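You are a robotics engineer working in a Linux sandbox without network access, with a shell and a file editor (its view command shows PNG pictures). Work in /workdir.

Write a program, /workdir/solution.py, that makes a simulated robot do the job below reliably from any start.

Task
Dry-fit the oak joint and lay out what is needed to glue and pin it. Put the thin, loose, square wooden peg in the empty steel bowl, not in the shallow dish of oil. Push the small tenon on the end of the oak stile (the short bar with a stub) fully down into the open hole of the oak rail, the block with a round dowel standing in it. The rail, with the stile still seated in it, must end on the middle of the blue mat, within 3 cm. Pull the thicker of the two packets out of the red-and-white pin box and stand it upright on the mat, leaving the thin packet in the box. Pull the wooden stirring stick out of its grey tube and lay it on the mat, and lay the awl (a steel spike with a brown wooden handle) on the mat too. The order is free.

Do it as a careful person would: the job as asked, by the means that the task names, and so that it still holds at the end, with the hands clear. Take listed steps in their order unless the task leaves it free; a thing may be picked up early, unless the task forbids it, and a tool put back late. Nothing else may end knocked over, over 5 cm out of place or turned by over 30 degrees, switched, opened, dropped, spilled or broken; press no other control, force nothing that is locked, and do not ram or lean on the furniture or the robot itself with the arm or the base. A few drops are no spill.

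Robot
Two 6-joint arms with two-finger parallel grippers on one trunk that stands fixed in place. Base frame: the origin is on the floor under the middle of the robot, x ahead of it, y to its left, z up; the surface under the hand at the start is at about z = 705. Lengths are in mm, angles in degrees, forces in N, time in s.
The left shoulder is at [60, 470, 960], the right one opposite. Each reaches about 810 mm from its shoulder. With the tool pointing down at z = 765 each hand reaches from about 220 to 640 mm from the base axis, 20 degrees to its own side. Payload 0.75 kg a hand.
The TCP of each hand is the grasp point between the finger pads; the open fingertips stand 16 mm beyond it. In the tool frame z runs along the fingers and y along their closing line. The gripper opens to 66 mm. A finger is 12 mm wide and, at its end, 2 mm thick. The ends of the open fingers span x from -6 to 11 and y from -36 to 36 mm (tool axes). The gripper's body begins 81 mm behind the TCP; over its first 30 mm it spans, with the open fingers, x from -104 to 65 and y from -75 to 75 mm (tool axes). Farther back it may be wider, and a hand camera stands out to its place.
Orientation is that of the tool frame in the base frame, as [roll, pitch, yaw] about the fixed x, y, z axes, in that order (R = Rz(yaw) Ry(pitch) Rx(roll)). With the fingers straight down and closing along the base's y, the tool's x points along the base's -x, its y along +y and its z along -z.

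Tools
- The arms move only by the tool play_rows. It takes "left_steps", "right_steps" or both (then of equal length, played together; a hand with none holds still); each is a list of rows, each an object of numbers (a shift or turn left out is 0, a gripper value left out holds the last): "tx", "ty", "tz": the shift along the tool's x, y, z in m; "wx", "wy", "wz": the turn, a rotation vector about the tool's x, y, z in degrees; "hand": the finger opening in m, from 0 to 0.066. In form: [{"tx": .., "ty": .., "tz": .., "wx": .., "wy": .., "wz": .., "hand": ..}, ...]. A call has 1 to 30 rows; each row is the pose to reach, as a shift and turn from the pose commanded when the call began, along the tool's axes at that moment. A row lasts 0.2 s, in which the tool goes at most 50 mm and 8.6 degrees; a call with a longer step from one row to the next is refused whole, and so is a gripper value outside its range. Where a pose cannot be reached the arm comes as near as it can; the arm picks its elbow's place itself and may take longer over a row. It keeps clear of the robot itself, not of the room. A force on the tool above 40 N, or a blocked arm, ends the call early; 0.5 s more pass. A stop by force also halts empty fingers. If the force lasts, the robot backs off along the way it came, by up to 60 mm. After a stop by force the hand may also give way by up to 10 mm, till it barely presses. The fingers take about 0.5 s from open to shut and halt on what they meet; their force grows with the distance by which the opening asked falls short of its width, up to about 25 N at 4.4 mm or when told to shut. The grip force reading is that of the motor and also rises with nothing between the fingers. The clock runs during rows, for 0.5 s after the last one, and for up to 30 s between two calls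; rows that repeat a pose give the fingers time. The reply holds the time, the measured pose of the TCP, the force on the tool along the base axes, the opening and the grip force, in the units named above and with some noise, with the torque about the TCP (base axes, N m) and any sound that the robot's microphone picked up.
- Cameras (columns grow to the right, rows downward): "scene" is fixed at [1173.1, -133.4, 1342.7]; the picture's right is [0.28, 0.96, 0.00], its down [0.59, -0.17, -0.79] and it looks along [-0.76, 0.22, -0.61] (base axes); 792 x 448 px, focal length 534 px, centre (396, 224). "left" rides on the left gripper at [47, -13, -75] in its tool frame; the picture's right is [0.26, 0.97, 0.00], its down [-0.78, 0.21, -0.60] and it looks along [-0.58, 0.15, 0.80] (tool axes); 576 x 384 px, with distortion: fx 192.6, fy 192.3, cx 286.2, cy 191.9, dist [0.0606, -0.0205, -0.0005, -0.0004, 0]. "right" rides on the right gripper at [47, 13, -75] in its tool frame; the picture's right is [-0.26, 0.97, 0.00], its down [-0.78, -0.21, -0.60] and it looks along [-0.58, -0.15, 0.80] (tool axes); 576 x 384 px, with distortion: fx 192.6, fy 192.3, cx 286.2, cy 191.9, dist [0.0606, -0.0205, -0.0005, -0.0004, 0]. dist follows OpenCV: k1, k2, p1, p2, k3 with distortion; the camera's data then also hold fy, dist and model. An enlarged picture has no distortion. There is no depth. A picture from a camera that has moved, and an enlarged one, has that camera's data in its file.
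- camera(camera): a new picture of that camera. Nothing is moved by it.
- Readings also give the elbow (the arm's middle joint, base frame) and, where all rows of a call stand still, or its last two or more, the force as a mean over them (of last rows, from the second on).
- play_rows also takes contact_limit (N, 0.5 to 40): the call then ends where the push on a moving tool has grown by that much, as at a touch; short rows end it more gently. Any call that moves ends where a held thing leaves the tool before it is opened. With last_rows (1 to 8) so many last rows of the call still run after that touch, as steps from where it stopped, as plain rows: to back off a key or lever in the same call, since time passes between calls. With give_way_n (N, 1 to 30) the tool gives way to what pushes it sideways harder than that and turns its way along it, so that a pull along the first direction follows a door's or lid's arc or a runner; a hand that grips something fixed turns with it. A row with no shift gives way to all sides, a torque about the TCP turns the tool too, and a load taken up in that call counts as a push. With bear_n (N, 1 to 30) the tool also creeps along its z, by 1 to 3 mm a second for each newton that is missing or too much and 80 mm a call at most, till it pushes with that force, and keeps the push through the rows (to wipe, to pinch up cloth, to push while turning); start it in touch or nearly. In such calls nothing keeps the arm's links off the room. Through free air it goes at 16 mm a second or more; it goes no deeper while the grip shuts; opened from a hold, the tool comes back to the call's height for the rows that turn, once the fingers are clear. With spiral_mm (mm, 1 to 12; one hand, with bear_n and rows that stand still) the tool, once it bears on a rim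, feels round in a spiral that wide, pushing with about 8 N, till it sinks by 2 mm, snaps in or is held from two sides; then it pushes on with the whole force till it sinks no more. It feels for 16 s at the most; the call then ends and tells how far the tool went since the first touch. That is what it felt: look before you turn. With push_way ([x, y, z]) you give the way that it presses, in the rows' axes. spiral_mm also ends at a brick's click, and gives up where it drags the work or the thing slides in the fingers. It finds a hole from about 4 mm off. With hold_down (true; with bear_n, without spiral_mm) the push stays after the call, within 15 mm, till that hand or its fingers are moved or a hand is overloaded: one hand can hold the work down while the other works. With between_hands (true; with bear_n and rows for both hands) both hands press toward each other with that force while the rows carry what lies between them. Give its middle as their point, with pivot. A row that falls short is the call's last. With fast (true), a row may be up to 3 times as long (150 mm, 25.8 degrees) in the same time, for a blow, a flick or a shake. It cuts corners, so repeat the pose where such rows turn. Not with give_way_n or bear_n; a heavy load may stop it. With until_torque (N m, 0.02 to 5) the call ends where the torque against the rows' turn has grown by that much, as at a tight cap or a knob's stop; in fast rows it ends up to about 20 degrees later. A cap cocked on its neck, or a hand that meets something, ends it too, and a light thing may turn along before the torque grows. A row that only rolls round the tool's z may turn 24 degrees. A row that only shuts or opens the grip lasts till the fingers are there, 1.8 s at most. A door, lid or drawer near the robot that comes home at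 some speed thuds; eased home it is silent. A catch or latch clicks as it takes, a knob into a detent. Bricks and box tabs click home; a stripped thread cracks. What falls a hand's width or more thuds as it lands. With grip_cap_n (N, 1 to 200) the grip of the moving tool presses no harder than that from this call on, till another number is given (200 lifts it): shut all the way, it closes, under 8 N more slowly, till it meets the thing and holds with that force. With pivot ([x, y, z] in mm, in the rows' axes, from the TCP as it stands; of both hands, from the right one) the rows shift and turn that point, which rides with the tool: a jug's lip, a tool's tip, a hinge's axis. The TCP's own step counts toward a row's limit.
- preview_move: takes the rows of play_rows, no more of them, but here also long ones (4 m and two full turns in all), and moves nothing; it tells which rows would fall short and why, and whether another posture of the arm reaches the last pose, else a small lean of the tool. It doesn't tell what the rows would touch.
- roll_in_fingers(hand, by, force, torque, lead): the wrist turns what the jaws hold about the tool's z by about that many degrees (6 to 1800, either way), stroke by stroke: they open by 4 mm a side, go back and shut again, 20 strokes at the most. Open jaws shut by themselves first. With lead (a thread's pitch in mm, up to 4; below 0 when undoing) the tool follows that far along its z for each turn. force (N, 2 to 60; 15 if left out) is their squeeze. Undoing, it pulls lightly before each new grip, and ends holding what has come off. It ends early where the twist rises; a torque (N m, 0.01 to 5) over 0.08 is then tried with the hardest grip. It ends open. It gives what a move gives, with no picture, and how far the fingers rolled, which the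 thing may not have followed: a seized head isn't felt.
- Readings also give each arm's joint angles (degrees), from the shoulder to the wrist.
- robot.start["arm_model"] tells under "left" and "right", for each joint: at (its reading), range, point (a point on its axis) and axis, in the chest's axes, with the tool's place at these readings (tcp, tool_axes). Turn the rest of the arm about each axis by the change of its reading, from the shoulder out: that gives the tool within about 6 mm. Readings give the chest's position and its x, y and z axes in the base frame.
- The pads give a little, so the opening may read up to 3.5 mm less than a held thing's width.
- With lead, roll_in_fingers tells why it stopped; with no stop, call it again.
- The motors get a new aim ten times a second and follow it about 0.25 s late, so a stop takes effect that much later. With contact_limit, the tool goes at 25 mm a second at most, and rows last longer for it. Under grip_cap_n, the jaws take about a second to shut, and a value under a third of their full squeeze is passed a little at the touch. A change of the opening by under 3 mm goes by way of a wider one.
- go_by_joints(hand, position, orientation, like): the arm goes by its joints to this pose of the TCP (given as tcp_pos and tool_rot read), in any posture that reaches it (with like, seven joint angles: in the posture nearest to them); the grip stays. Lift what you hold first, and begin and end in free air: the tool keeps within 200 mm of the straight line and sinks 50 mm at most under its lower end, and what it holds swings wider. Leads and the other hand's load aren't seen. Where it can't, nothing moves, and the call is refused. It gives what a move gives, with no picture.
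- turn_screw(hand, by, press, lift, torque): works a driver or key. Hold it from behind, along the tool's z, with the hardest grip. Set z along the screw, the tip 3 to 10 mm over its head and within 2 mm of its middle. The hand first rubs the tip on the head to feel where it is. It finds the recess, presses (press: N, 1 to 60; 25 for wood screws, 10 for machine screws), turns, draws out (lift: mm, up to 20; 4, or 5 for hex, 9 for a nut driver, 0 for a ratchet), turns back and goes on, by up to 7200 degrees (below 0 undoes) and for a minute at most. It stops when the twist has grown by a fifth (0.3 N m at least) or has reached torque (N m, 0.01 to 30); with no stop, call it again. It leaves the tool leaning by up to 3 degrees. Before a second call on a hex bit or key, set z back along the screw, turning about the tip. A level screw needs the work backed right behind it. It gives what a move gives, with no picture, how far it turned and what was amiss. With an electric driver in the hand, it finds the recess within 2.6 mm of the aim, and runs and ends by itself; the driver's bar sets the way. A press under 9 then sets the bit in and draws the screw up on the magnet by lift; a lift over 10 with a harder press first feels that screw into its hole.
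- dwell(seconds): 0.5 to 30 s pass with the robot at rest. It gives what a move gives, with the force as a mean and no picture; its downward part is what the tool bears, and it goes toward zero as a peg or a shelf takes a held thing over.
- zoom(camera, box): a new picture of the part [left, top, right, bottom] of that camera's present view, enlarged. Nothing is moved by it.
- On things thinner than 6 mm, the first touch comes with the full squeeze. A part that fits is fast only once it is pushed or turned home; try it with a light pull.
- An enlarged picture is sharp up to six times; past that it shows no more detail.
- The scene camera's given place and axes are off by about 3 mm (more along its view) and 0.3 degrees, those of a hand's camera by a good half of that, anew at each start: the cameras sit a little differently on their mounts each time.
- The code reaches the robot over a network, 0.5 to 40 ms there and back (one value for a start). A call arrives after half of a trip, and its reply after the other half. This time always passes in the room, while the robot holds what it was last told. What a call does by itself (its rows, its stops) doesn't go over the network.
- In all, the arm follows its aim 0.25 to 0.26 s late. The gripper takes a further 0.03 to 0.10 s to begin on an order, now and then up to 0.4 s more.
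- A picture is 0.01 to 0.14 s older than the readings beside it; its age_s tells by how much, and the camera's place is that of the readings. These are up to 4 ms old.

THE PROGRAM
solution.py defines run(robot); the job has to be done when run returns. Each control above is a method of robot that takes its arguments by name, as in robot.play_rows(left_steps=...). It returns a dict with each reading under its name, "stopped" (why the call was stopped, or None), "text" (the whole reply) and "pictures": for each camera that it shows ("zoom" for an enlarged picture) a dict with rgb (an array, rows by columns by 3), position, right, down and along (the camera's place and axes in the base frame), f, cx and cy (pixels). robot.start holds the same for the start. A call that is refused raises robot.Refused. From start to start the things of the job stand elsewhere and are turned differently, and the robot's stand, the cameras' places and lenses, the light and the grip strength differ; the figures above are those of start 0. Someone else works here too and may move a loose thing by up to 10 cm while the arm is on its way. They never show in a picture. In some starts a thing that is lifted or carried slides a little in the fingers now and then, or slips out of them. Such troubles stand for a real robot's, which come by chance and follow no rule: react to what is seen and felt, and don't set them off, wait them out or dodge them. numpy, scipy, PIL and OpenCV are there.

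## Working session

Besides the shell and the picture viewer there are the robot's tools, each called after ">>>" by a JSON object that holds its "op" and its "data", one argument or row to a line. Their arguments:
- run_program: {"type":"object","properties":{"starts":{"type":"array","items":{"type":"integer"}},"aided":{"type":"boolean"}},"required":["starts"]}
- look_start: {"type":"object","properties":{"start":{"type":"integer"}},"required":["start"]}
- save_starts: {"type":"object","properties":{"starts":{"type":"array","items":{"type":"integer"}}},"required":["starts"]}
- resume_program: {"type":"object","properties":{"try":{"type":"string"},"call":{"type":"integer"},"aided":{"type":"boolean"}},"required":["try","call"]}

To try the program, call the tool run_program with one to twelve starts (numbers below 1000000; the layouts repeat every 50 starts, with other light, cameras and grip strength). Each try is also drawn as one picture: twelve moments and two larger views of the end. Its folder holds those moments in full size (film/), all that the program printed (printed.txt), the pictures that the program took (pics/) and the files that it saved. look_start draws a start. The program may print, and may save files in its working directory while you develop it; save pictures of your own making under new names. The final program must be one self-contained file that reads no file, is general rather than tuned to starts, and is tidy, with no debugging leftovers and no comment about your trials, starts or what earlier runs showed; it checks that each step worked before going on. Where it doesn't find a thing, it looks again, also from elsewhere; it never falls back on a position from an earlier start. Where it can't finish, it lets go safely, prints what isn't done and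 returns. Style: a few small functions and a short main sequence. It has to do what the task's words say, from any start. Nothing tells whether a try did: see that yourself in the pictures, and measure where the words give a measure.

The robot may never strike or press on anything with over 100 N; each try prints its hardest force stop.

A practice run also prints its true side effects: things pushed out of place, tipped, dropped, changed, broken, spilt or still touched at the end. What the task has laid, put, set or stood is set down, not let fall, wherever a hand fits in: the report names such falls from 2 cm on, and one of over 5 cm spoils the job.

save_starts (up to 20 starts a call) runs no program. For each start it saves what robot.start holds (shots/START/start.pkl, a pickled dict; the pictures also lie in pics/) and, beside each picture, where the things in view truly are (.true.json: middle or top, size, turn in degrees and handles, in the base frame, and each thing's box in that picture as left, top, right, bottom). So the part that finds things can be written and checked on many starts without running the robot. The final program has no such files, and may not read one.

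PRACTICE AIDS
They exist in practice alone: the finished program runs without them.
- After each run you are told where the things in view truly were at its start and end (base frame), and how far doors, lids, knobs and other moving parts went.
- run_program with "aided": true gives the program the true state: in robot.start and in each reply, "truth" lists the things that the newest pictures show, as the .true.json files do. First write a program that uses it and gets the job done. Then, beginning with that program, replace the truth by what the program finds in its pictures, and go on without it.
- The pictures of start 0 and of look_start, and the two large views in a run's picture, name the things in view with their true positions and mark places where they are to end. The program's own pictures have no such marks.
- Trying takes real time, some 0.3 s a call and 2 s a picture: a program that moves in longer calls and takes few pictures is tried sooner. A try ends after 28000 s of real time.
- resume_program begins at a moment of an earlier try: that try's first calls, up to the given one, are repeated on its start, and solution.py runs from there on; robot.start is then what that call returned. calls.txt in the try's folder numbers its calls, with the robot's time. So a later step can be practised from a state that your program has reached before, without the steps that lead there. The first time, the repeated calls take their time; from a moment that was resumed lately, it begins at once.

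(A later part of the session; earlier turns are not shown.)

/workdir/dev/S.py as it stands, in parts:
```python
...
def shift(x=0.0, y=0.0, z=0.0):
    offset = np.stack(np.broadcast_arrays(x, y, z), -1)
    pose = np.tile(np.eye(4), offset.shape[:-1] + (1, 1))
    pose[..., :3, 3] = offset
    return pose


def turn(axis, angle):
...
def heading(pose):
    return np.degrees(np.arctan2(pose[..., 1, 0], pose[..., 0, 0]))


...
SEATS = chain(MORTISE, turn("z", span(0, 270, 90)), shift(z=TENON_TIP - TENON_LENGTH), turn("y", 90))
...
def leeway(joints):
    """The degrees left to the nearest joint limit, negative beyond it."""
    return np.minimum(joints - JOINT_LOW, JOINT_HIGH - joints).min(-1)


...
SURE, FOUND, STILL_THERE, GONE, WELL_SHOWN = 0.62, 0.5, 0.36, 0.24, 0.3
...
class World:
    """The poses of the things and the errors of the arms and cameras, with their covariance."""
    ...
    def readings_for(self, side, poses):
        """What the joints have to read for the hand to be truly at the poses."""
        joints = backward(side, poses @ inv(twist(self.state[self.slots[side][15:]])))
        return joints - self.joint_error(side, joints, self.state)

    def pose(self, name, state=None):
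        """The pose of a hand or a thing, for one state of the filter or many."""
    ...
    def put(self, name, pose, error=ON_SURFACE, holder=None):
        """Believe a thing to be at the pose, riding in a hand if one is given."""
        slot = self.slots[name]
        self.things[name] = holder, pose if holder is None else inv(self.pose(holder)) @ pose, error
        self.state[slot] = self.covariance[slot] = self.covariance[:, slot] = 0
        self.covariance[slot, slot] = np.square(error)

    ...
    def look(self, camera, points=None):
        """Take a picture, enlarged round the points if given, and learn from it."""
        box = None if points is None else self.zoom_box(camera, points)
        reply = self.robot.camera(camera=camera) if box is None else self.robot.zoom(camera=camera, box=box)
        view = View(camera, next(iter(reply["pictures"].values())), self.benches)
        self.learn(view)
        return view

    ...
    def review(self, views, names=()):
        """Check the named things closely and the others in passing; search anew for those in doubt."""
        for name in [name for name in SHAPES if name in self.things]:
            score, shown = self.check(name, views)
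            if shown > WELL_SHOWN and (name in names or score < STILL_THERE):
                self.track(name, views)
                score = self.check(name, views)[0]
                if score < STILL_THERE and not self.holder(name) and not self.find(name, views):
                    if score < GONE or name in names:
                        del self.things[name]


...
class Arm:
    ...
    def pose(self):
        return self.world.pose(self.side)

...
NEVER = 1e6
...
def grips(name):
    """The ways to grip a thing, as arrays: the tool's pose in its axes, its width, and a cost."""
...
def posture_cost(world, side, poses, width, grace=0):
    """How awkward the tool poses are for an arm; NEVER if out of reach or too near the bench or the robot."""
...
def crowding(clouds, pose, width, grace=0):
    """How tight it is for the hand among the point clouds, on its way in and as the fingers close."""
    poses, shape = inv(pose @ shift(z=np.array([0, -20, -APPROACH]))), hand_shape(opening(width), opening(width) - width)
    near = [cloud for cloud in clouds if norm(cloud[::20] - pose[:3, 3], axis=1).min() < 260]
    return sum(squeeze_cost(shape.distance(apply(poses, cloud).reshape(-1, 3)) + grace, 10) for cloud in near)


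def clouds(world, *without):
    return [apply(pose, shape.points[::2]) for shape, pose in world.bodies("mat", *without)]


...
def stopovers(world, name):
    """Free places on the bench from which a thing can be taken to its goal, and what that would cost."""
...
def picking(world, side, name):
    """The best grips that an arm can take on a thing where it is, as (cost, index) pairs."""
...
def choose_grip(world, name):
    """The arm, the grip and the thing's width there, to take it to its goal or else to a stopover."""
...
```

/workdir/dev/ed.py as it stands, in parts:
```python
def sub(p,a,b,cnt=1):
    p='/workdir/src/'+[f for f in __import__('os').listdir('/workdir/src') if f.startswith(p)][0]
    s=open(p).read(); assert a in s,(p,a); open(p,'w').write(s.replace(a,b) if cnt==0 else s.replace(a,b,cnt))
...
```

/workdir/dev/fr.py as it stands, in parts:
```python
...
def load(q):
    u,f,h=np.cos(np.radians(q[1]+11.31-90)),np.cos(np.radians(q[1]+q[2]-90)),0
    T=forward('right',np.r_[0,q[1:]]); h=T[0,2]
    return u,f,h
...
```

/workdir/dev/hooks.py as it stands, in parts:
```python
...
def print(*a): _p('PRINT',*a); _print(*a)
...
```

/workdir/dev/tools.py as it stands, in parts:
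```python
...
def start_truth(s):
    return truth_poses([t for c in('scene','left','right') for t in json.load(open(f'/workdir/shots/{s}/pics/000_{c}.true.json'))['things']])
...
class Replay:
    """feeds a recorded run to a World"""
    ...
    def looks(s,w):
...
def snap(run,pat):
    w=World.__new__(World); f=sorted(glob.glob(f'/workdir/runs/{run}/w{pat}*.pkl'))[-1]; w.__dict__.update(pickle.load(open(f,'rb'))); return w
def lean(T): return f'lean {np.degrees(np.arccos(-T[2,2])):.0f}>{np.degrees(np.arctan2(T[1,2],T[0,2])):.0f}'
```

```bash
cd /workdir/dev; cat ed.py mk.py hooks.py tools.py t_plan.py sumplan.py d2.py lg.py sh.py
```

```text
def sub(p,a,b,cnt=1):
    p='/workdir/src/'+[f for f in __import__('os').listdir('/workdir/src') if f.startswith(p)][0]
    s=open(p).read(); assert a in s,(p,a); open(p,'w').write(s.replace(a,b) if cnt==0 else s.replace(a,b,cnt))
def cut(p,a,b,new):
    p='/workdir/src/'+[f for f in __import__('os').listdir('/workdir/src') if f.startswith(p)][0]
    s=open(p).read(); i=s.index(a); j=s.index(b,i) if b else len(s); open(p,'w').write(s[:i]+new+s[j:])
import glob,sys
src=''.join(open(f).read() for f in sorted(glob.glob('/workdir/src/s[0-9]_*.py')))
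if 'final' not in sys.argv:
    src+=open('/workdir/dev/hooks.py').read().replace('#COMMON',open('/workdir/dev/common.py').read())
    for a in sys.argv[1:]: src+='\n'+(open(a).read() if a.endswith('.py') else a)+'\n'
open('/workdir/solution.py','w').write(src)
compile(src,'s','exec'); print(src.count('\n'),'lines')


# ================= dev hooks
import time as _time, pickle as _pickle, traceback as _tb
np.set_printoptions(precision=1,suppress=True,linewidth=200)
#COMMON
class _Rec:
    def __init__(s,r): s.r=r; s.start=r.start; s.Refused=r.Refused; s.n=0; s.log=[]; s.truth={}; s.t=0; s.last=r.start; s.fresh={}
    def __getattr__(s,k):
        def f(**kw):
            r=getattr(s.r,k)(**kw); s.n+=1
            if 'left_tcp_pos' in r: s.t=r.get('time',s.t); s.last=r
            s.fresh=truth_poses(r['truth']) if r.get('truth') else {}
            s.truth.update(s.fresh)
            s.log.append((s.n,k,kw if k!='play_rows' else {a:(b[-1] if isinstance(b,list) else b) for a,b in kw.items()},{a:b if a!='pictures' else {c:dict(p,rgb=cv2.imencode('.png',p['rgb'])[1]) for c,p in b.items()} for a,b in r.items()}))
            return r
        return f
def _wrap(cls,name,after):
    old=getattr(cls,name) if cls else globals()[name]
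    def new(*a,**k):
        t=_time.process_time(); r=old(*a,**k); after(r,_time.process_time()-t,*a,**k); return r
    setattr(cls,name,new) if cls else globals().__setitem__(name,new)
_F=[]
def _p(*a):
    if not _F: _F.append(open('dbg.txt','w'))
    _print(f'[{_R.n} {_R.t:.0f}s]',*a,file=_F[0],flush=True)
_print=print
def print(*a): _p('PRINT',*a); _print(*a)
def _err(w,n):
    T=_R.fresh.get(n)
    if T is None or n not in w.things: return ''
    return str((w.pose(n)-T)[:3,3])
def _look(v,t,w,cam,pts=None):
    _p('look',cam,f'f{v.focal[0]:.0f} {t:.1f}s',' '.join(f'{n[:5]}:{a:.2f}/{b:.2f}{_err(w,n)}' for n,(a,b) in v.support.items() if b>.15))
    cv2.imwrite(f'o{_R.n:03d}_{cam}.jpg',draw(v,w,False)[...,::-1],[1,88])
_wrap(World,'look',_look)
_wrap(None,'best_pose',lambda r,t,n,*a:_p('  best',n,f'{r[0]:.2f}',r[1][:3,3],f'{heading(r[1]):.0f} {t:.1f}s',(r[1]-_R.truth[n])[:3,3] if n in _R.truth else ''))
_wrap(World,'track',lambda r,t,w,n,vs:_p('  track',n,'%.2f/%.2f'%w.check(n,vs),w.pose(n)[:3,3],_err(w,n),'inhand '+str(between(np.eye(4),inv(w.pose(n))@w.pose(w.holder(n)))) if w.holder(n) else '',f'{t:.1f}s'))
def _lean(T): return f'{T[:3,3]} lean {np.degrees(np.arccos(-T[2,2])):.0f} toward {np.degrees(np.arctan2(T[1,2],T[0,2])):.0f} x {heading(T):.0f}'
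_wrap(None,'choose_grip',lambda r,t,w,n:_p('GRIP',n,r[0],_lean(w.pose(n)@r[1]),'q',w.readings_for(r[0],w.pose(n)@r[1]),'site',r[1][:3,3],f'{t:.1f}s'))
_wrap(None,'choose_place',lambda r,t,w,s,n,g:_p('PLACE',n,r[1],r[0][:3,3],f'{heading(r[0]):.0f}','hand',_lean(r[0]@inv(w.pose(n))@w.pose(s)),f'{t:.1f}s'))
def _mv(tag):
    def f(r,t,a,pose,*x,**k): _p('   ',tag,a.side,'miss',(a.pose-pose)[:3,3],between(a.pose,pose)[3:],'at',a.pose[:3,3],'lead',a.aim-a.joints,'F',_R.last[a.side+'_contact_force'],f'{t:.1f}s' if t>.5 else '')
    return f
for _n in('travel','slide','settle'): _wrap(Arm,_n,_mv(_n))
_wrap(Arm,'press',lambda r,t,a,f,**k:_p('    press',f,k,a.pose[:3,3]))
_wrap(Arm,'fingers',lambda r,t,a,g:_p('    fingers',g,'->',r))
def _ng(r,t,a,d,n=1):
    w=a.world; tip=(w.pose('stile')@shift(TENON_TIP))[:3,3]; way=(w.pose('rail')@MORTISE)[:3,3]-tip; s=a.slopes(tip)
    _p('      nudge',np.round(d,2).tolist(),'way',way,'cross',(way-s[:,1]*way[2]/s[2,1])[:2],'lead',(a.aim-a.joints)[:3].round(2).tolist(),'F',_R.last[a.side+'_contact_force'])
_wrap(Arm,'nudge',_ng)
_wrap(Worker,'peck',lambda r,t,*a:_p('PECK',r))
def _snap(w,tag):
    d={k:v for k,v in w.__dict__.items() if k not in('robot','first')}; _pickle.dump(d,open(f'w{_R.n:03d}_{tag}.pkl','wb'))
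_cg,_cp=choose_grip,choose_place
def choose_grip(w,n): _snap(w,'g'+n); return _cg(w,n)
def choose_place(w,s,n,g): _snap(w,'p'+n); return _cp(w,s,n,g)
_run=run
def run(robot):
    global _R
    _R=_Rec(robot); t=_time.process_time()
    try: _run(_R)
    except Exception: print(_tb.format_exc())
    _pickle.dump(_R.log,open('log.pkl','wb')); _pickle.dump(robot.start,open('start.pkl','wb'))
    print('calls',_R.n,'sim',_R.t,'cpu',round(_time.process_time()-t))
import json,pickle,cv2,numpy as np,glob,time
src=''.join(open(f).read() for f in sorted(glob.glob('/workdir/src/s[0-9]_*.py')))
open('/workdir/dev/S.py','w').write(src)
from S import *
np.set_printoptions(precision=1,suppress=True,linewidth=170)
exec(open('/workdir/dev/common.py').read())
def sheet(ims,cols,name='z.png'):
    h=max(i.shape[0] for i in ims);w=max(i.shape[1] for i in ims)
    S=np.zeros((h*((len(ims)+cols-1)//cols),w*cols,3),np.uint8)
    for k,i in enumerate(ims): S[k//cols*h:k//cols*h+i.shape[0],k%cols*w:k%cols*w+i.shape[1]]=i
    cv2.imwrite('/workdir/pics/'+name,S[...,::-1])
def start_truth(s):
    return truth_poses([t for c in('scene','left','right') for t in json.load(open(f'/workdir/shots/{s}/pics/000_{c}.true.json'))['things']])
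class Fake:
    def __init__(s,n): s.start=pickle.load(open(f'/workdir/shots/{n}/start.pkl','rb'))
    def camera(s,camera): return {'pictures':{camera:s.start['pictures'][camera]}}
def plot(pts,title='',size=(440,300)):
    """pts: (x,y,colour)"""
    im=np.full((size[1],size[0],3),255,np.uint8); P=np.array([p[:2] for p in pts]); lo,hi=P.min(0),P.max(0); lo,hi=lo-.05*(hi-lo),hi+.05*(hi-lo)
    f=lambda x,y:(int(35+(x-lo[0])/(hi[0]-lo[0])*(size[0]-40)),int(size[1]-18-(y-lo[1])/(hi[1]-lo[1])*(size[1]-25)))
    for a in(0,1):
        st=10**np.floor(np.log10((hi-lo)[a]/3)); st*=1 if (hi-lo)[a]/st<8 else 2 if (hi-lo)[a]/st<16 else 5
        for v in np.arange(np.ceil(lo[a]/st),hi[a]/st)*st:
            p,q=(f(v,lo[1]),f(v,hi[1])) if a==0 else (f(lo[0],v),f(hi[0],v)); cv2.line(im,p,q,(215,215,215)); cv2.putText(im,f'{v:.4g}',(p[0]-10,p[1]+13) if a==0 else (1,p[1]+4),0,.36,(0,0,0))
    for x,y,c in pts: cv2.circle(im,f(x,y),2,c,-1)
    cv2.putText(im,title,(45,14),0,.5,(0,120,0)); return im
def load_pic(run,n):
    f=glob.glob(f'/workdir/runs/{run}/pics/{n:03d}_*.png')[0]; d=json.load(open(f[:-4]+'.json')); d['rgb']=cv2.imread(f)[...,::-1].copy(); return d
class Replay:
    """feeds a recorded run to a World"""
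    def __init__(s,run):
        d=f'/workdir/runs/{run}/'; s.log=pickle.load(open(d+'log.pkl','rb')); s.start=pickle.load(open(d+'start.pkl','rb')); s.truth=truth_poses(s.start.get('truth',[])); s.fresh={}
    def camera(s,**k): return s.now
    zoom=camera
    def looks(s,w):
        for n,k,kw,r in s.log:
            s.n=n
            if 'left_tcp_pos' in r:
                b=dict(w.tool); w.read(r)
                for side in SIDES: w.loosen(side,np.exp(-norm(between(b[side],w.tool[side])*[1,1,1,4,4,4])/150))
            if r.get('pictures') and k in('camera','zoom'):
                s.now={'pictures':{c:dict(p,rgb=cv2.imdecode(p['rgb'],1)) for c,p in r['pictures'].items()}}; s.fresh=truth_poses(r.get('truth',[])); s.truth.update(s.fresh)
                yield kw['camera']
def rgb_of(v): return (np.clip(cv2.cvtColor(v.lab/np.float32([1,1.5,1.5]),cv2.COLOR_Lab2RGB),0,1)*255).astype(np.uint8)
def crop(v,T,name,size=300,r=85,bodies=()):
    c,d=v.project(T[:3,3]); k=size/2/(r*v.focal[0]/d); M=np.array([[k,0,size/2-k*c[0]],[0,k,size/2-k*c[1]]]); im=cv2.warpAffine(rgb_of(v),M,(size,size),flags=cv2.INTER_CUBIC)
    if name:
        sh=SHAPES[name]; P=apply(T,sh.edge[sh.outline(apply(inv(T),v.pose[None,:3,3]))[0]]); P=P[v.first_hit([(sh,T),*bodies],P-v.pose[:3,3])>.995]
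        for u in v.project(P)[0]: cv2.circle(im,tuple(np.round(M@np.r_[u,1]).astype(int)),0,(0,255,0),-1)
    return im
G1=[f'007_start{s}' for s in (1,2,3,6,7,9,13,18,19,32)]

def snap(run,pat):
    w=World.__new__(World); f=sorted(glob.glob(f'/workdir/runs/{run}/w{pat}*.pkl'))[-1]; w.__dict__.update(pickle.load(open(f,'rb'))); return w
def lean(T): return f'lean {np.degrees(np.arccos(-T[2,2])):.0f}>{np.degrees(np.arctan2(T[1,2],T[0,2])):.0f}'
from tools import *
import sys
def lean(T): return f'lean {np.degrees(np.arccos(-T[2,2])):.0f}>{np.degrees(np.arctan2(T[1,2],T[0,2])):.0f}'
def setup(s):
    w=World(Fake(s)); T=start_truth(s)
    for n in T: w.put(n,T[n])
    P=BENCH_POINTS; w.bare=(P[:,0]>T['mat'][0,3]-322)&(w.height(P)==TABLE)
    for side in SIDES: w.joints[side]=backward(side,Arm(w,side).home)
    return w
if __name__=='__main__':
  for s in map(int,sys.argv[1:]):
    w=setup(s); t=time.time(); out=f'{s}: rail x {w.pose("rail")[0,3] if "rail" in w.things else 0}'
    for n in ORDER:
        if n not in w.things or DESTINATION.get(n,'mat') not in w.things: out+=f' {n} unseen'; continue
        out+=f'\n   {n}'
        for k in range(3):
            try:
                side,hold,width=choose_grip(w,n); H=w.pose(n)@hold
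                w.joints[side]=w.readings_for(side,H); w.put(n,w.pose(n),IN_FINGERS,side)
                pose,final=choose_place(w,side,n,width)
                out+=f' | {side[0]} {lean(H)} {hold[:3,3].round()} -> {pose[:2,3].round()} y{heading(pose):.0f} {lean(pose@hold)}'
                w.put(n,pose@(inv(turn("x",np.degrees(np.arctan2(pose[2,1],pose[2,2])))) if n=='awl' else np.eye(4))); w.joints[side]=backward(side,Arm(w,side).home)
                if final: break
            except Setback as e: out+=f' **{e}**'; break
    print(out,f'{time.time()-t:.0f}s',flush=True)
import sys,re,collections
cur=None;C=collections.defaultdict(list)
for l in open(sys.argv[1]):
    if re.match(r'\d+:',l):
        cur=int(l.split(':')[0])
        if 'unseen' in l: C['unseen'].append(cur)
        continue
    n=l.split()[0]
    if '**' in l: C[n+' FAIL'].append(cur)
    elif l.count('|')>1: C[n+' relay%d'%(l.count('|')-1)].append(cur)
for k in sorted(C): print(k,C[k])
from tools import *
R=Replay('010_start0'); w=World(R); T=start_truth(0)
for n in T: w.put(n,shift(0,-3,0)@T[n])
for k,cam in enumerate(R.looks(w)):
    if R.n>15: break
    w.look(cam)
print(w.state[w.slots['left']][:9],w.state[w.slots['right']][:9])
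w.put('rail',shift(579,-163,729)); w.put('stile',w.pose('rail')@SEATS[0]); w.put('packet',shift(540,-62,752)@turn('z',-45)); w.put('peg',w.pose('bowl'))
for n in('stick','awl'):
    print(n,[len(picking(w,s,n)) for s in SIDES],len(goals(w,n)[0]),len(stopovers(w,n)[0]))
    H=w.pose(n)@grips(n)[0]; q=w.readings_for('left',H); ok=leeway(q)>-3; print(ok.sum()); 
    for h,x,c,c2 in list(zip(H[ok],q[ok],posture_cost(w,'left',H[ok],16),posture_cost(w,'left',H[ok]@shift(z=-55),16)))[:400:25]: print('   ',lean(h),x,min(c,99).__round__(1),min(c2,99).__round__(1))
im=np.uint8(w.bare.reshape(91,-1)*255); cv2.imwrite('/workdir/pics/z.png',cv2.resize(im,None,fx=5,fy=5,interpolation=0))
from tools import *
import sys,re
run,a,b=sys.argv[1],int(sys.argv[2]),int(sys.argv[3]); side=sys.argv[4]
R=Replay(run); last=None
for n,k,kw,r in R.log:
    if side+'_tcp_pos' in r and k not in('camera','zoom'):
        T=shift(*r[side+'_tcp_pos']); T[:3,:3]=Rotation.from_euler('xyz',r[side+'_tool_rot'],degrees=True).as_matrix(); q=backward(side,T)
        if a<=n<=b: print(n,k[:6],r['time'],T[:3,3],'dq',np.round(q-last,2).tolist(),'F',r[side+'_contact_force'],r[side+'_finger_gap'],{x:y for x,y in kw.items() if x not in(side+'_steps','position','orientation','hand','push_way')},r['stopped'] or '',[l for l in r['text'].split('\n') if not re.match(r'(left|right|time|chest)',l)])
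        last=q
    if a<=n<=b and len(sys.argv)>5:
        for t in r.get('truth',[]):
            if any(x in t['name'] for x in sys.argv[5:]): print('      ',n,t['name'],t.get('centre',t.get('top')),t.get('yaw'),t.get('tilt'))
import sys,glob
from tools import *
run=sys.argv[1]; ims=[]
for n in sys.argv[3:]:
    f=glob.glob(f'/workdir/runs/{run}/o{int(n):03d}_*.jpg')[0]; im=cv2.imread(f)[...,::-1]; im=cv2.resize(im,(int(im.shape[1]*384/im.shape[0]),384),interpolation=cv2.INTER_AREA)[:,:680].copy(); cv2.putText(im,n,(5,18),0,.6,(255,0,0),2); ims.append(im)
sheet(ims,int(sys.argv[2]))
```

View /workdir/start0/pics/000_scene.png

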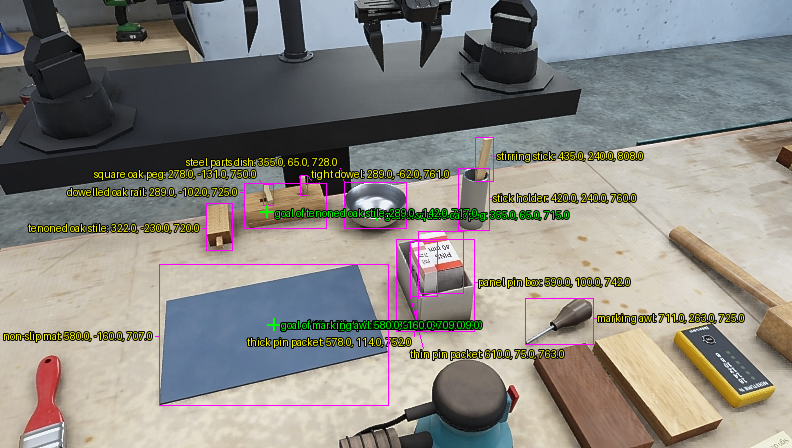

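```bash
cd /workdir/dev; export OMP_NUM_THREADS=1 OPENBLAS_NUM_THREADS=1; cat common.py; cat > d3.py <<'E'
from tools import *
R=Replay('010_start0'); w=World(R); T=start_truth(0)
for n in T: w.put(n,shift(0,-3,0)@T[n])
for k,cam in enumerate(R.looks(w)):
    if R.n>15: break
    w.look(cam)
w.put('rail',shift(579,-163,729)); w.put('stile',w.pose('rail')@SEATS[0]); w.put('packet',shift(540,-62,752)@turn('z',-45)); w.put('peg',w.pose('bowl'))
d={k:v for k,v in w.__dict__.items() if k not in('robot','first')}; pickle.dump(d,open('/workdir/runs/010_start0/w999_x.pkl','wb'))
E
python3 d3.py; cat > d4.py <<'E'
from tools import *
w=snap('010_start0','999')
for n in('stick','awl'):
    print(n,w.pose(n)[:3,3],heading(w.pose(n)))
    holds,widths,_=grips(n); pk=picking(w,'left',n); c,i=map(np.array,zip(*pk))
    print([ (round(a),lean(w.pose(n)@holds[b]),holds[b][:3,3].round().tolist()) for a,b in pk[::12]])
    ends,ec=stopovers(w,n); print(len(ends),np.percentile(ec,[0,10,50,90]),ends[:,:2,3].min(0),ends[:,:2,3].max(0))
    C=posture_cost(w,'left',ends[:,None]@holds[i],max(widths)); print((C<NEVER).sum(),C.shape)
    q=w.readings_for('left',ends[:,None]@holds[i]); print('reach',(leeway(q)>2).sum())
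E
python3 d4.py
```

```text
NAMES={'square oak peg':'peg','steel parts dish':'bowl','tenoned oak stile':'stile','dowelled oak rail':'rail','thick pin packet':'packet','thin pin packet':'thin packet','stirring stick':'stick','marking awl':'awl','stick holder':'tube','panel pin box':'box','non-slip mat':'mat'}
def truth_poses(things):
    W={}
    for t in things:
        if t['name']=='top side of the mat': W['mat']=shift(*t['top'])@shift(0,0,-2)@turn('z',90)
        n=NAMES.get(t['name'])
        if not n: continue
        off={'rail':180,'mat':180,'awl':90}.get(n,90)
        W[n]=shift(*t['centre'])@turn('z',t['yaw']+off)
        if n=='stick': W[n]=shift(*t['centre'])@turn('y',90+t['tilt'])
        if n=='awl': W[n]=shift(z=-4)@W[n]@turn('y',4)
    return W
def draw(v,w,robot=True):
    im=(np.clip(cv2.cvtColor(v.lab/np.float32([1,1.5,1.5]),cv2.COLOR_Lab2RGB),0,1)*255).astype(np.uint8)
    B=w.bodies(); eye=v.pose[:3,3]
    for k,(sh,T) in enumerate(B+(v.bodies if robot else [])):
        keep=sh.outline(apply(inv(T),eye[None]))[0]; P=apply(T,sh.edge[keep])
        P=P[v.pixels(P)[1]&(v.first_hit(B+v.bodies,P-eye)>.995)]
        for u in v.project(P)[0]: cv2.circle(im,tuple(np.round(u).astype(int)),0 if k<len(B) else 2,(0,255,0) if k<len(B) else (255,0,255),-1)
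    return im
stick [434.9 237.6 808. ] -179.59347294625812
[(2, 'lean 21>0', [-41.0, -0.0, -2.0]), (4, 'lean 36>0', [-34.0, -0.0, -10.0]), (5, 'lean 44>0', [-58.0, -0.0, -10.0]), (5, 'lean 29>0', [-66.0, -0.0, -13.0]), (6, 'lean 36>0', [-89.0, -0.0, -8.0]), (6, 'lean 21>0', [-74.0, -0.0, -16.0]), (7, 'lean 44>0', [-87.0, -0.0, -10.0]), (8, 'lean 59>0', [-62.0, -0.0, -7.0]), (8, 'lean 59>0', [-76.0, -0.0, -14.0])]
352 [ 12.4  12.7  13.8 202.5] [ 290. -300.] [530. 150.]
264 (352, 100)
reach 2642
awl [711.4 259.8 720.9] -73.78950923255846
[(8, 'lean 30>-47', [-53.0, -2.0, 6.0])]
1407 [  3.4   3.6   4.2 202.6] [ 320. -300.] [500. 150.]
325 (1407, 3)
reach 807
```

```bash
cd /workdir/dev; export OMP_NUM_THREADS=1 OPENBLAS_NUM_THREADS=1; cat > d4.py <<'E'
from tools import *
w=snap('010_start0','999')
for n in('stick','awl'):
    try:
        s,h,g=choose_grip(w,n); print(s,lean(w.pose(n)@h),h[:3,3])
    except Setback as e: print(e)
    holds,widths,_=grips(n); pk=picking(w,'left',n); c,i=map(np.array,zip(*pk))
    ends,ec=stopovers(w,n)
    C=posture_cost(w,'left',ends[:,None]@holds[i],max(widths))+ec[:,None]+c
    o=np.argsort(C.ravel())[:8]
    for k in o:
        H=ends[k//len(i)]@holds[i[k%len(i)]]; print(C.ravel()[k].round(1),ends[k//len(i)][:2,3],heading(ends[k//len(i)]).round(),lean(H),crowding(clouds(w,n),H,widths[0]))
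E
python3 d4.py; grep -n "PRINT\|GRIP\|PLACE" ../runs/010_start0/dbg.txt; python3 - <<'E'
import json,glob,collections
C=collections.Counter()
for f in glob.glob('/workdir/shots/*/pics/000_scene.true.json'):
    for t in json.load(open(f))['things']: C[t['name']]+=1
print(C)
E
```

```text
left lean 51>0 [-35.4  -0.  -17.4]
24.1 [ 350. -120.] -60.0 lean 30>-60 0.0
24.9 [ 290. -150.] -90.0 lean 30>-90 0.0
24.9 [ 380. -120.] -60.0 lean 30>-60 1000000.0
25.2 [ 320. -150.] -90.0 lean 30>-90 0.0
25.3 [ 290. -150.] -90.0 lean 38>-90 0.0
25.4 [ 320. -150.] -90.0 lean 38>-90 1.823020341201974
25.6 [ 320. -150.] -90.0 lean 38>-90 1000000.0
25.8 [ 350. -150.] -90.0 lean 38>-90 1000000.0
left lean 30>-47 [-53.3  -1.6   6.1]
15.5 [ 380. -120.] -90.0 lean 30>-63 0.0
15.7 [ 380. -120.] -90.0 lean 26>-90 0.0
15.8 [ 410. -120.] -60.0 lean 34>-60 1000000.0
15.9 [ 410. -120.] -90.0 lean 30>-63 0.9980197104801991
15.9 [ 380. -120.] -90.0 lean 34>-90 1000000.0
16.0 [ 380. -120.] -90.0 lean 34>-90 2.6984230140978087
16.1 [410. -90.] -90.0 lean 30>-63 1000000.0
16.3 [350. -90.] -90.0 lean 26>-90 1.0700281445442308
32:[15 56s] GRIP peg right [ 276.7 -133.7  766.3] lean 15 toward -176 x 4 q [  52.6   35.6  100.    10.9   55.5 -141.7] site [-0.2  0.  16.3] 0.2s
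54:[30 92s] PLACE peg True [354.8  62.4 719. ] 60 hand [354.4  62.  734.1] lean 14 toward 61 x -120 0.0s
83:[53 135s] GRIP rail right [ 287.6 -100.7  733.6] lean 15 toward 90 x -90 q [ 55.3  35.4 109.7  19.2  24.2 -55.6] site [3.5 0.  8.3] 0.6s
101:[66 164s] PLACE rail True [ 579.2 -162.8  729. ] -0 hand [ 584.4 -162.7  737.6] lean 15 toward -1 x -180 0.1s
122:[82 193s] GRIP stile right [ 310.4 -232.5  727.9] lean 23 toward -0 x -180 q [ 55.   29.1 131.5 -75.6  19.  122.7] site [-11.   0.   8.] 0.1s
140:[98 218s] PLACE stile True [ 539.1 -162.7  781.6] 136 hand [ 539.1 -171.1  792.5] lean 68 toward 90 x 90 0.0s
186:[134 272s] GRIP packet left [554.8 112.  802.4] lean 38 toward -0 x 180 q [ 43.5  47.2  74.9 -43.4  37.6  74.4] site [-24.    0.   50.4] 0.9s
206:[155 310s] PLACE packet True [540.7 -62.1 752. ] -45 hand [522.1 -44.  801.9] lean 37 toward -45 x 135 0.1s
227:[175 344s] PRINT no arm can take the stick
228:[175 344s] PRINT no arm can take the stick
229:[175 344s] PRINT no arm can take the stick
230:[175 344s] PRINT no arm can take the stick
231:[175 344s] PRINT no arm can take the stick
232:[175 344s] PRINT no arm can take the stick
233:[175 344s] PRINT no arm can take the stick
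234:[175 344s] PRINT no arm can take the stick
235:[175 344s] PRINT no arm can take the awl
236:[175 344s] PRINT no arm can take the awl
237:[175 344s] PRINT no arm can take the awl
238:[175 344s] PRINT no arm can take the awl
239:[175 344s] PRINT no arm can take the awl
240:[175 344s] PRINT no arm can take the awl
241:[175 344s] PRINT no arm can take the awl
242:[175 344s] PRINT no arm can take the awl
244:[177 363s] PRINT not done: ['stick', 'awl']
245:[177 363s] PRINT calls 177 sim 362.8 cpu 190
Counter({'square oak peg': 40, 'steel parts dish': 40, 'tenoned oak stile': 40, 'rail mortise': 40, 'dowelled oak rail': 40, 'top side of the mat': 40, 'thick pin packet': 40, 'stirring stick': 40, 'marking awl': 40, 'tight dowel': 40, 'stick holder': 40, 'thin pin packet': 40, 'panel pin box': 39, 'non-slip mat': 36, 'glue brush': 6, 'abrasives drawer': 5, 'sander switch': 1})
```

```bash
cd /workdir/dev; python3 - <<'E'
from ed import *
sub('s3','''            if shown > WELL_SHOWN and (name in names or score < STILL_THERE):''','''            if shown > WELL_SHOWN if name in names else shown > 0.5 and score < STILL_THERE:''')
E
python3 mk.py
```

```text
1410 lines
```

>>> {"op": "run_program", "data": {
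  "starts": [0,2,5],
  "aided": true
}}

```text
start 0: the program ran to its end; ended at 377 s after 196 calls; force stops 0; side effects: stir stick is still touched; picture: runs/011_start0/film.png
truly, at the start (base frame, mm): square oak peg middle [278.0, -131.0, 750.0], turned -86.0 degrees; steel parts dish middle [355.0, 65.0, 728.0], turned 18.0 degrees; tenoned oak stile middle [322.0, -230.0, 720.0], turned -90.0 degrees; rail mortise top [289.0, -142.0, 717.0], turned -90.0 degrees; dowelled oak rail middle [289.0, -102.0, 725.0], turned -90.0 degrees; top side of the mat top [580.0, -160.0, 709.0], turned -90.0 degrees; thick pin packet middle [578.0, 114.0, 752.0], turned -90.0 degrees; stirring stick middle [435.0, 240.0, 808.0], turned -90.0 degrees; marking awl middle [711.0, 263.0, 725.0], turned -164.0 degrees; stick holder middle [420.0, 240.0, 760.0], turned -90.0 degrees; tight dowel middle [289.0, -62.0, 761.0], slid to 0.0 (shut 0.0, open 20.0); thin pin packet middle [610.0, 75.0, 763.0], turned -90.0 degrees; panel pin box middle [590.0, 100.0, 742.0], turned -90.0 degrees; non-slip mat middle [580.0, -160.0, 707.0], turned -90.0 degrees
truly, at the end (base frame, mm): square oak peg middle [352.0, 64.0, 717.0], turned 153.0 degrees; steel parts dish middle [355.0, 63.0, 728.0], turned 17.0 degrees; tenoned oak stile middle [543.0, -158.0, 781.0], turned 180.0 degrees; rail mortise top [542.0, -158.0, 721.0], turned 180.0 degrees; dowelled oak rail middle [582.0, -159.0, 729.0], turned 180.0 degrees; thick pin packet middle [540.0, -60.0, 752.0], turned -135.0 degrees; stirring stick middle [329.0, 470.0, 1034.0], turned 94.0 degrees; marking awl middle [711.0, 263.0, 725.0], turned -164.0 degrees; stick holder middle [418.0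, 242.0, 760.0], turned -88.0 degrees
truly, parts that move: tight dowel slides from 0 (shut) to 20 (open) mm: 0 at the start, 0 to 0 on the way, 0 at the end; abrasives drawer slides from 0 (shut) to 380 (open) mm: 0 at the start, 0 to 0 on the way, 0 at the end; tapes drawer slides from 0 (shut) to 380 (open) mm: 0 at the start, 0 to 0 on the way, 0 at the end; sander switch turns from -12 (shut) to 12 (open) degrees: -12 at the start, -12 to -12 on the way, -12 at the end; moisture meter key slides from 0 (shut) to 2 (open) mm: -0 at the start, -0 to -0 on the way, -0 at the end
there is no place to set down the stick
there is no place to set down the stick
there is no place to set down the stick
there is no place to set down the stick
there is no place to set down the stick
there is no place to set down the stick
there is no place to set down the stick
there is no place to set down the stick
not done: ['stick', 'awl']
calls 196 sim 376.8 cpu 185

start 2: the program ran to its end; ended at 123 s after 48 calls; force stops 0; side effects: loose tenon is still touched; picture: runs/011_start2/film.png
truly, at the start (base frame, mm): square oak peg middle [315.0, -55.0, 750.0], turned -86.0 degrees; steel parts dish middle [458.0, 92.0, 728.0], turned 105.0 degrees; tenoned oak stile middle [372.0, -230.0, 720.0], turned -90.0 degrees; rail mortise top [326.0, -66.0, 717.0], turned -90.0 degrees; dowelled oak rail middle [326.0, -26.0, 725.0], turned -90.0 degrees; top side of the mat top [630.0, -160.0, 709.0], turned -90.0 degrees; thick pin packet middle [628.0, 114.0, 752.0], turned -90.0 degrees; stirring stick middle [485.0, 240.0, 808.0], turned -90.0 degrees; marking awl middle [704.0, 357.0, 725.0], turned 70.0 degrees; stick holder middle [470.0, 240.0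, 760.0], turned -90.0 degrees; tight dowel middle [326.0, 14.0, 761.0], slid to 0.0 (shut 0.0, open 20.0); panel pin box middle [640.0, 100.0, 742.0], turned -90.0 degrees; thin pin packet middle [660.0, 75.0, 763.0], turned -90.0 degrees
truly, at the end (base frame, mm): square oak peg middle [306.0, 470.0, 1029.0], turned -90.0 degrees; steel parts dish middle [458.0, 92.0, 728.0], turned 105.0 degrees; tenoned oak stile middle [372.0, -230.0, 720.0], turned -90.0 degrees; rail mortise top [326.0, -70.0, 717.0], turned -89.0 degrees; dowelled oak rail middle [326.0, -30.0, 725.0], turned -89.0 degrees; top side of the mat top [630.0, -160.0, 709.0], turned -90.0 degrees; thick pin packet middle [628.0, 114.0, 752.0], turned -90.0 degrees; stirring stick middle [485.0, 240.0, 808.0], turned -90.0 degrees; marking awl middle [704.0, 357.0, 725.0], turned 70.0 degrees; stick holder middle [470.0, 240.0, 760.0], turned -90.0 degrees
truly, parts that move: tight dowel slides from 0 (shut) to 20 (open) mm: 0 at the start, 0 to 0 on the way, 0 at the end; abrasives drawer slides from 0 (shut) to 380 (open) mm: 0 at the start, 0 to 0 on the way, 0 at the end; marking drawer slides from 0 (shut) to 380 (open) mm: 0 at the start, 0 to 0 on the way, 0 at the end
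the hand no longer fits at the peg
the hand no longer fits at the peg
there is no place to set down the peg
there is no place to set down the peg
there is no place to set down the peg
there is no place to set down the peg
there is no place to set down the peg
there is no place to set down the peg
not done: ['peg', 'rail', 'stile', 'packet', 'stick', 'awl']
calls 48 sim 122.8 cpu 72

start 5: the program ran to its end; ended at 388 s after 199 calls; force stops 0; side effects: none; picture: runs/011_start5/film.png
truly, at the start (base frame, mm): square oak peg middle [374.0, -171.0, 750.0], turned -86.0 degrees; steel parts dish middle [428.0, 82.0, 728.0], turned 86.0 degrees; tenoned oak stile middle [322.0, -280.0, 720.0], turned -90.0 degrees; rail mortise top [385.0, -182.0, 717.0], turned -90.0 degrees; dowelled oak rail middle [385.0, -142.0, 725.0], turned -90.0 degrees; top side of the mat top [580.0, -210.0, 709.0], turned -90.0 degrees; thick pin packet middle [578.0, 64.0, 752.0], turned -90.0 degrees; stirring stick middle [435.0, 190.0, 808.0], turned -90.0 degrees; marking awl middle [610.0, 229.0, 725.0], turned 130.0 degrees; stick holder middle [420.0, 190.0, 760.0], turned -90.0 degrees; tight dowel middle [385.0, -102.0, 761.0], slid to 0.0 (shut 0.0, open 20.0); thin pin packet middle [610.0, 25.0, 763.0], turned -90.0 degrees; panel pin box middle [590.0, 50.0, 742.0], turned -90.0 degrees; non-slip mat middle [580.0, -210.0, 707.0], turned -90.0 degrees
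truly, at the end (base frame, mm): square oak peg middle [430.0, 81.0, 717.0], turned -31.0 degrees; steel parts dish middle [429.0, 82.0, 728.0], turned 86.0 degrees; tenoned oak stile middle [555.0, -237.0, 781.0], turned 45.0 degrees; rail mortise top [554.0, -238.0, 721.0], turned -136.0 degrees; dowelled oak rail middle [582.0, -210.0, 729.0], turned -136.0 degrees; top side of the mat top [581.0, -210.0, 709.0], turned -90.0 degrees; thick pin packet middle [540.0, -110.0, 752.0], turned -135.0 degrees; stirring stick middle [293.0, -125.0, 708.0], turned 0.0 degrees; marking awl middle [610.0, 229.0, 725.0], turned 130.0 degrees; stick holder middle [420.0, 190.0, 760.0], turned -90.0 degrees; panel pin box middle [590.0, 50.0, 742.0], turned -90.0 degrees; thin pin packet middle [610.0, 25.0, 763.0], turned -90.0 degrees; non-slip mat middle [581.0, -210.0, 707.0], turned -90.0 degrees; tight dowel middle [611.0, -182.0, 765.0], slid to 0.0 (shut 0.0, open 20.0); abrasives drawer middle [454.0, -313.0, 551.0], slid to 0.0 (shut 0.0, open 380.0)
truly, parts that move: tight dowel slides from 0 (shut) to 20 (open) mm: 0 at the start, 0 to 0 on the way, 0 at the end; abrasives drawer slides from 0 (shut) to 380 (open) mm: 0 at the start, 0 to 0 on the way, 0 at the end; sander switch turns from -12 (shut) to 12 (open) degrees: -12 at the start, -12 to -12 on the way, -12 at the end; tapes drawer slides from 0 (shut) to 380 (open) mm: 0 at the start, 0 to 0 on the way, 0 at the end
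Traceback (most recent call last):
  File "solution.py", line 1407, in run
    try: _run(_R)
         ~~~~^^^^
  File "solution.py", line 1321, in run
    worker.bring(name)
    ~~~~~~~~~~~~^^^^^^
  File "solution.py", line 1310, in bring
    self.set_down(name)
    ~~~~~~~~~~~~~^^^^^^
  File "solution.py", line 1247, in set_down
    self.watch(arm, [name])
    ~~~~~~~~~~^^^^^^^^^^^^^
  File "solution.py", line 1177, in watch
    world, points = self.world, self.world.surroundings(*names)
                                ~~~~~~~~~~~~~~~~~~~~~~~^^^^^^^^
  File "solution.py", line 553, in surroundings
    return block(*np.ptp(points, axis=0) + 30, (points.min(0) + points.max(0)) / 2)
TypeError: block() takes from 3 to 4 positional arguments but 9 were given

calls 199 sim 388.1 cpu 197
```

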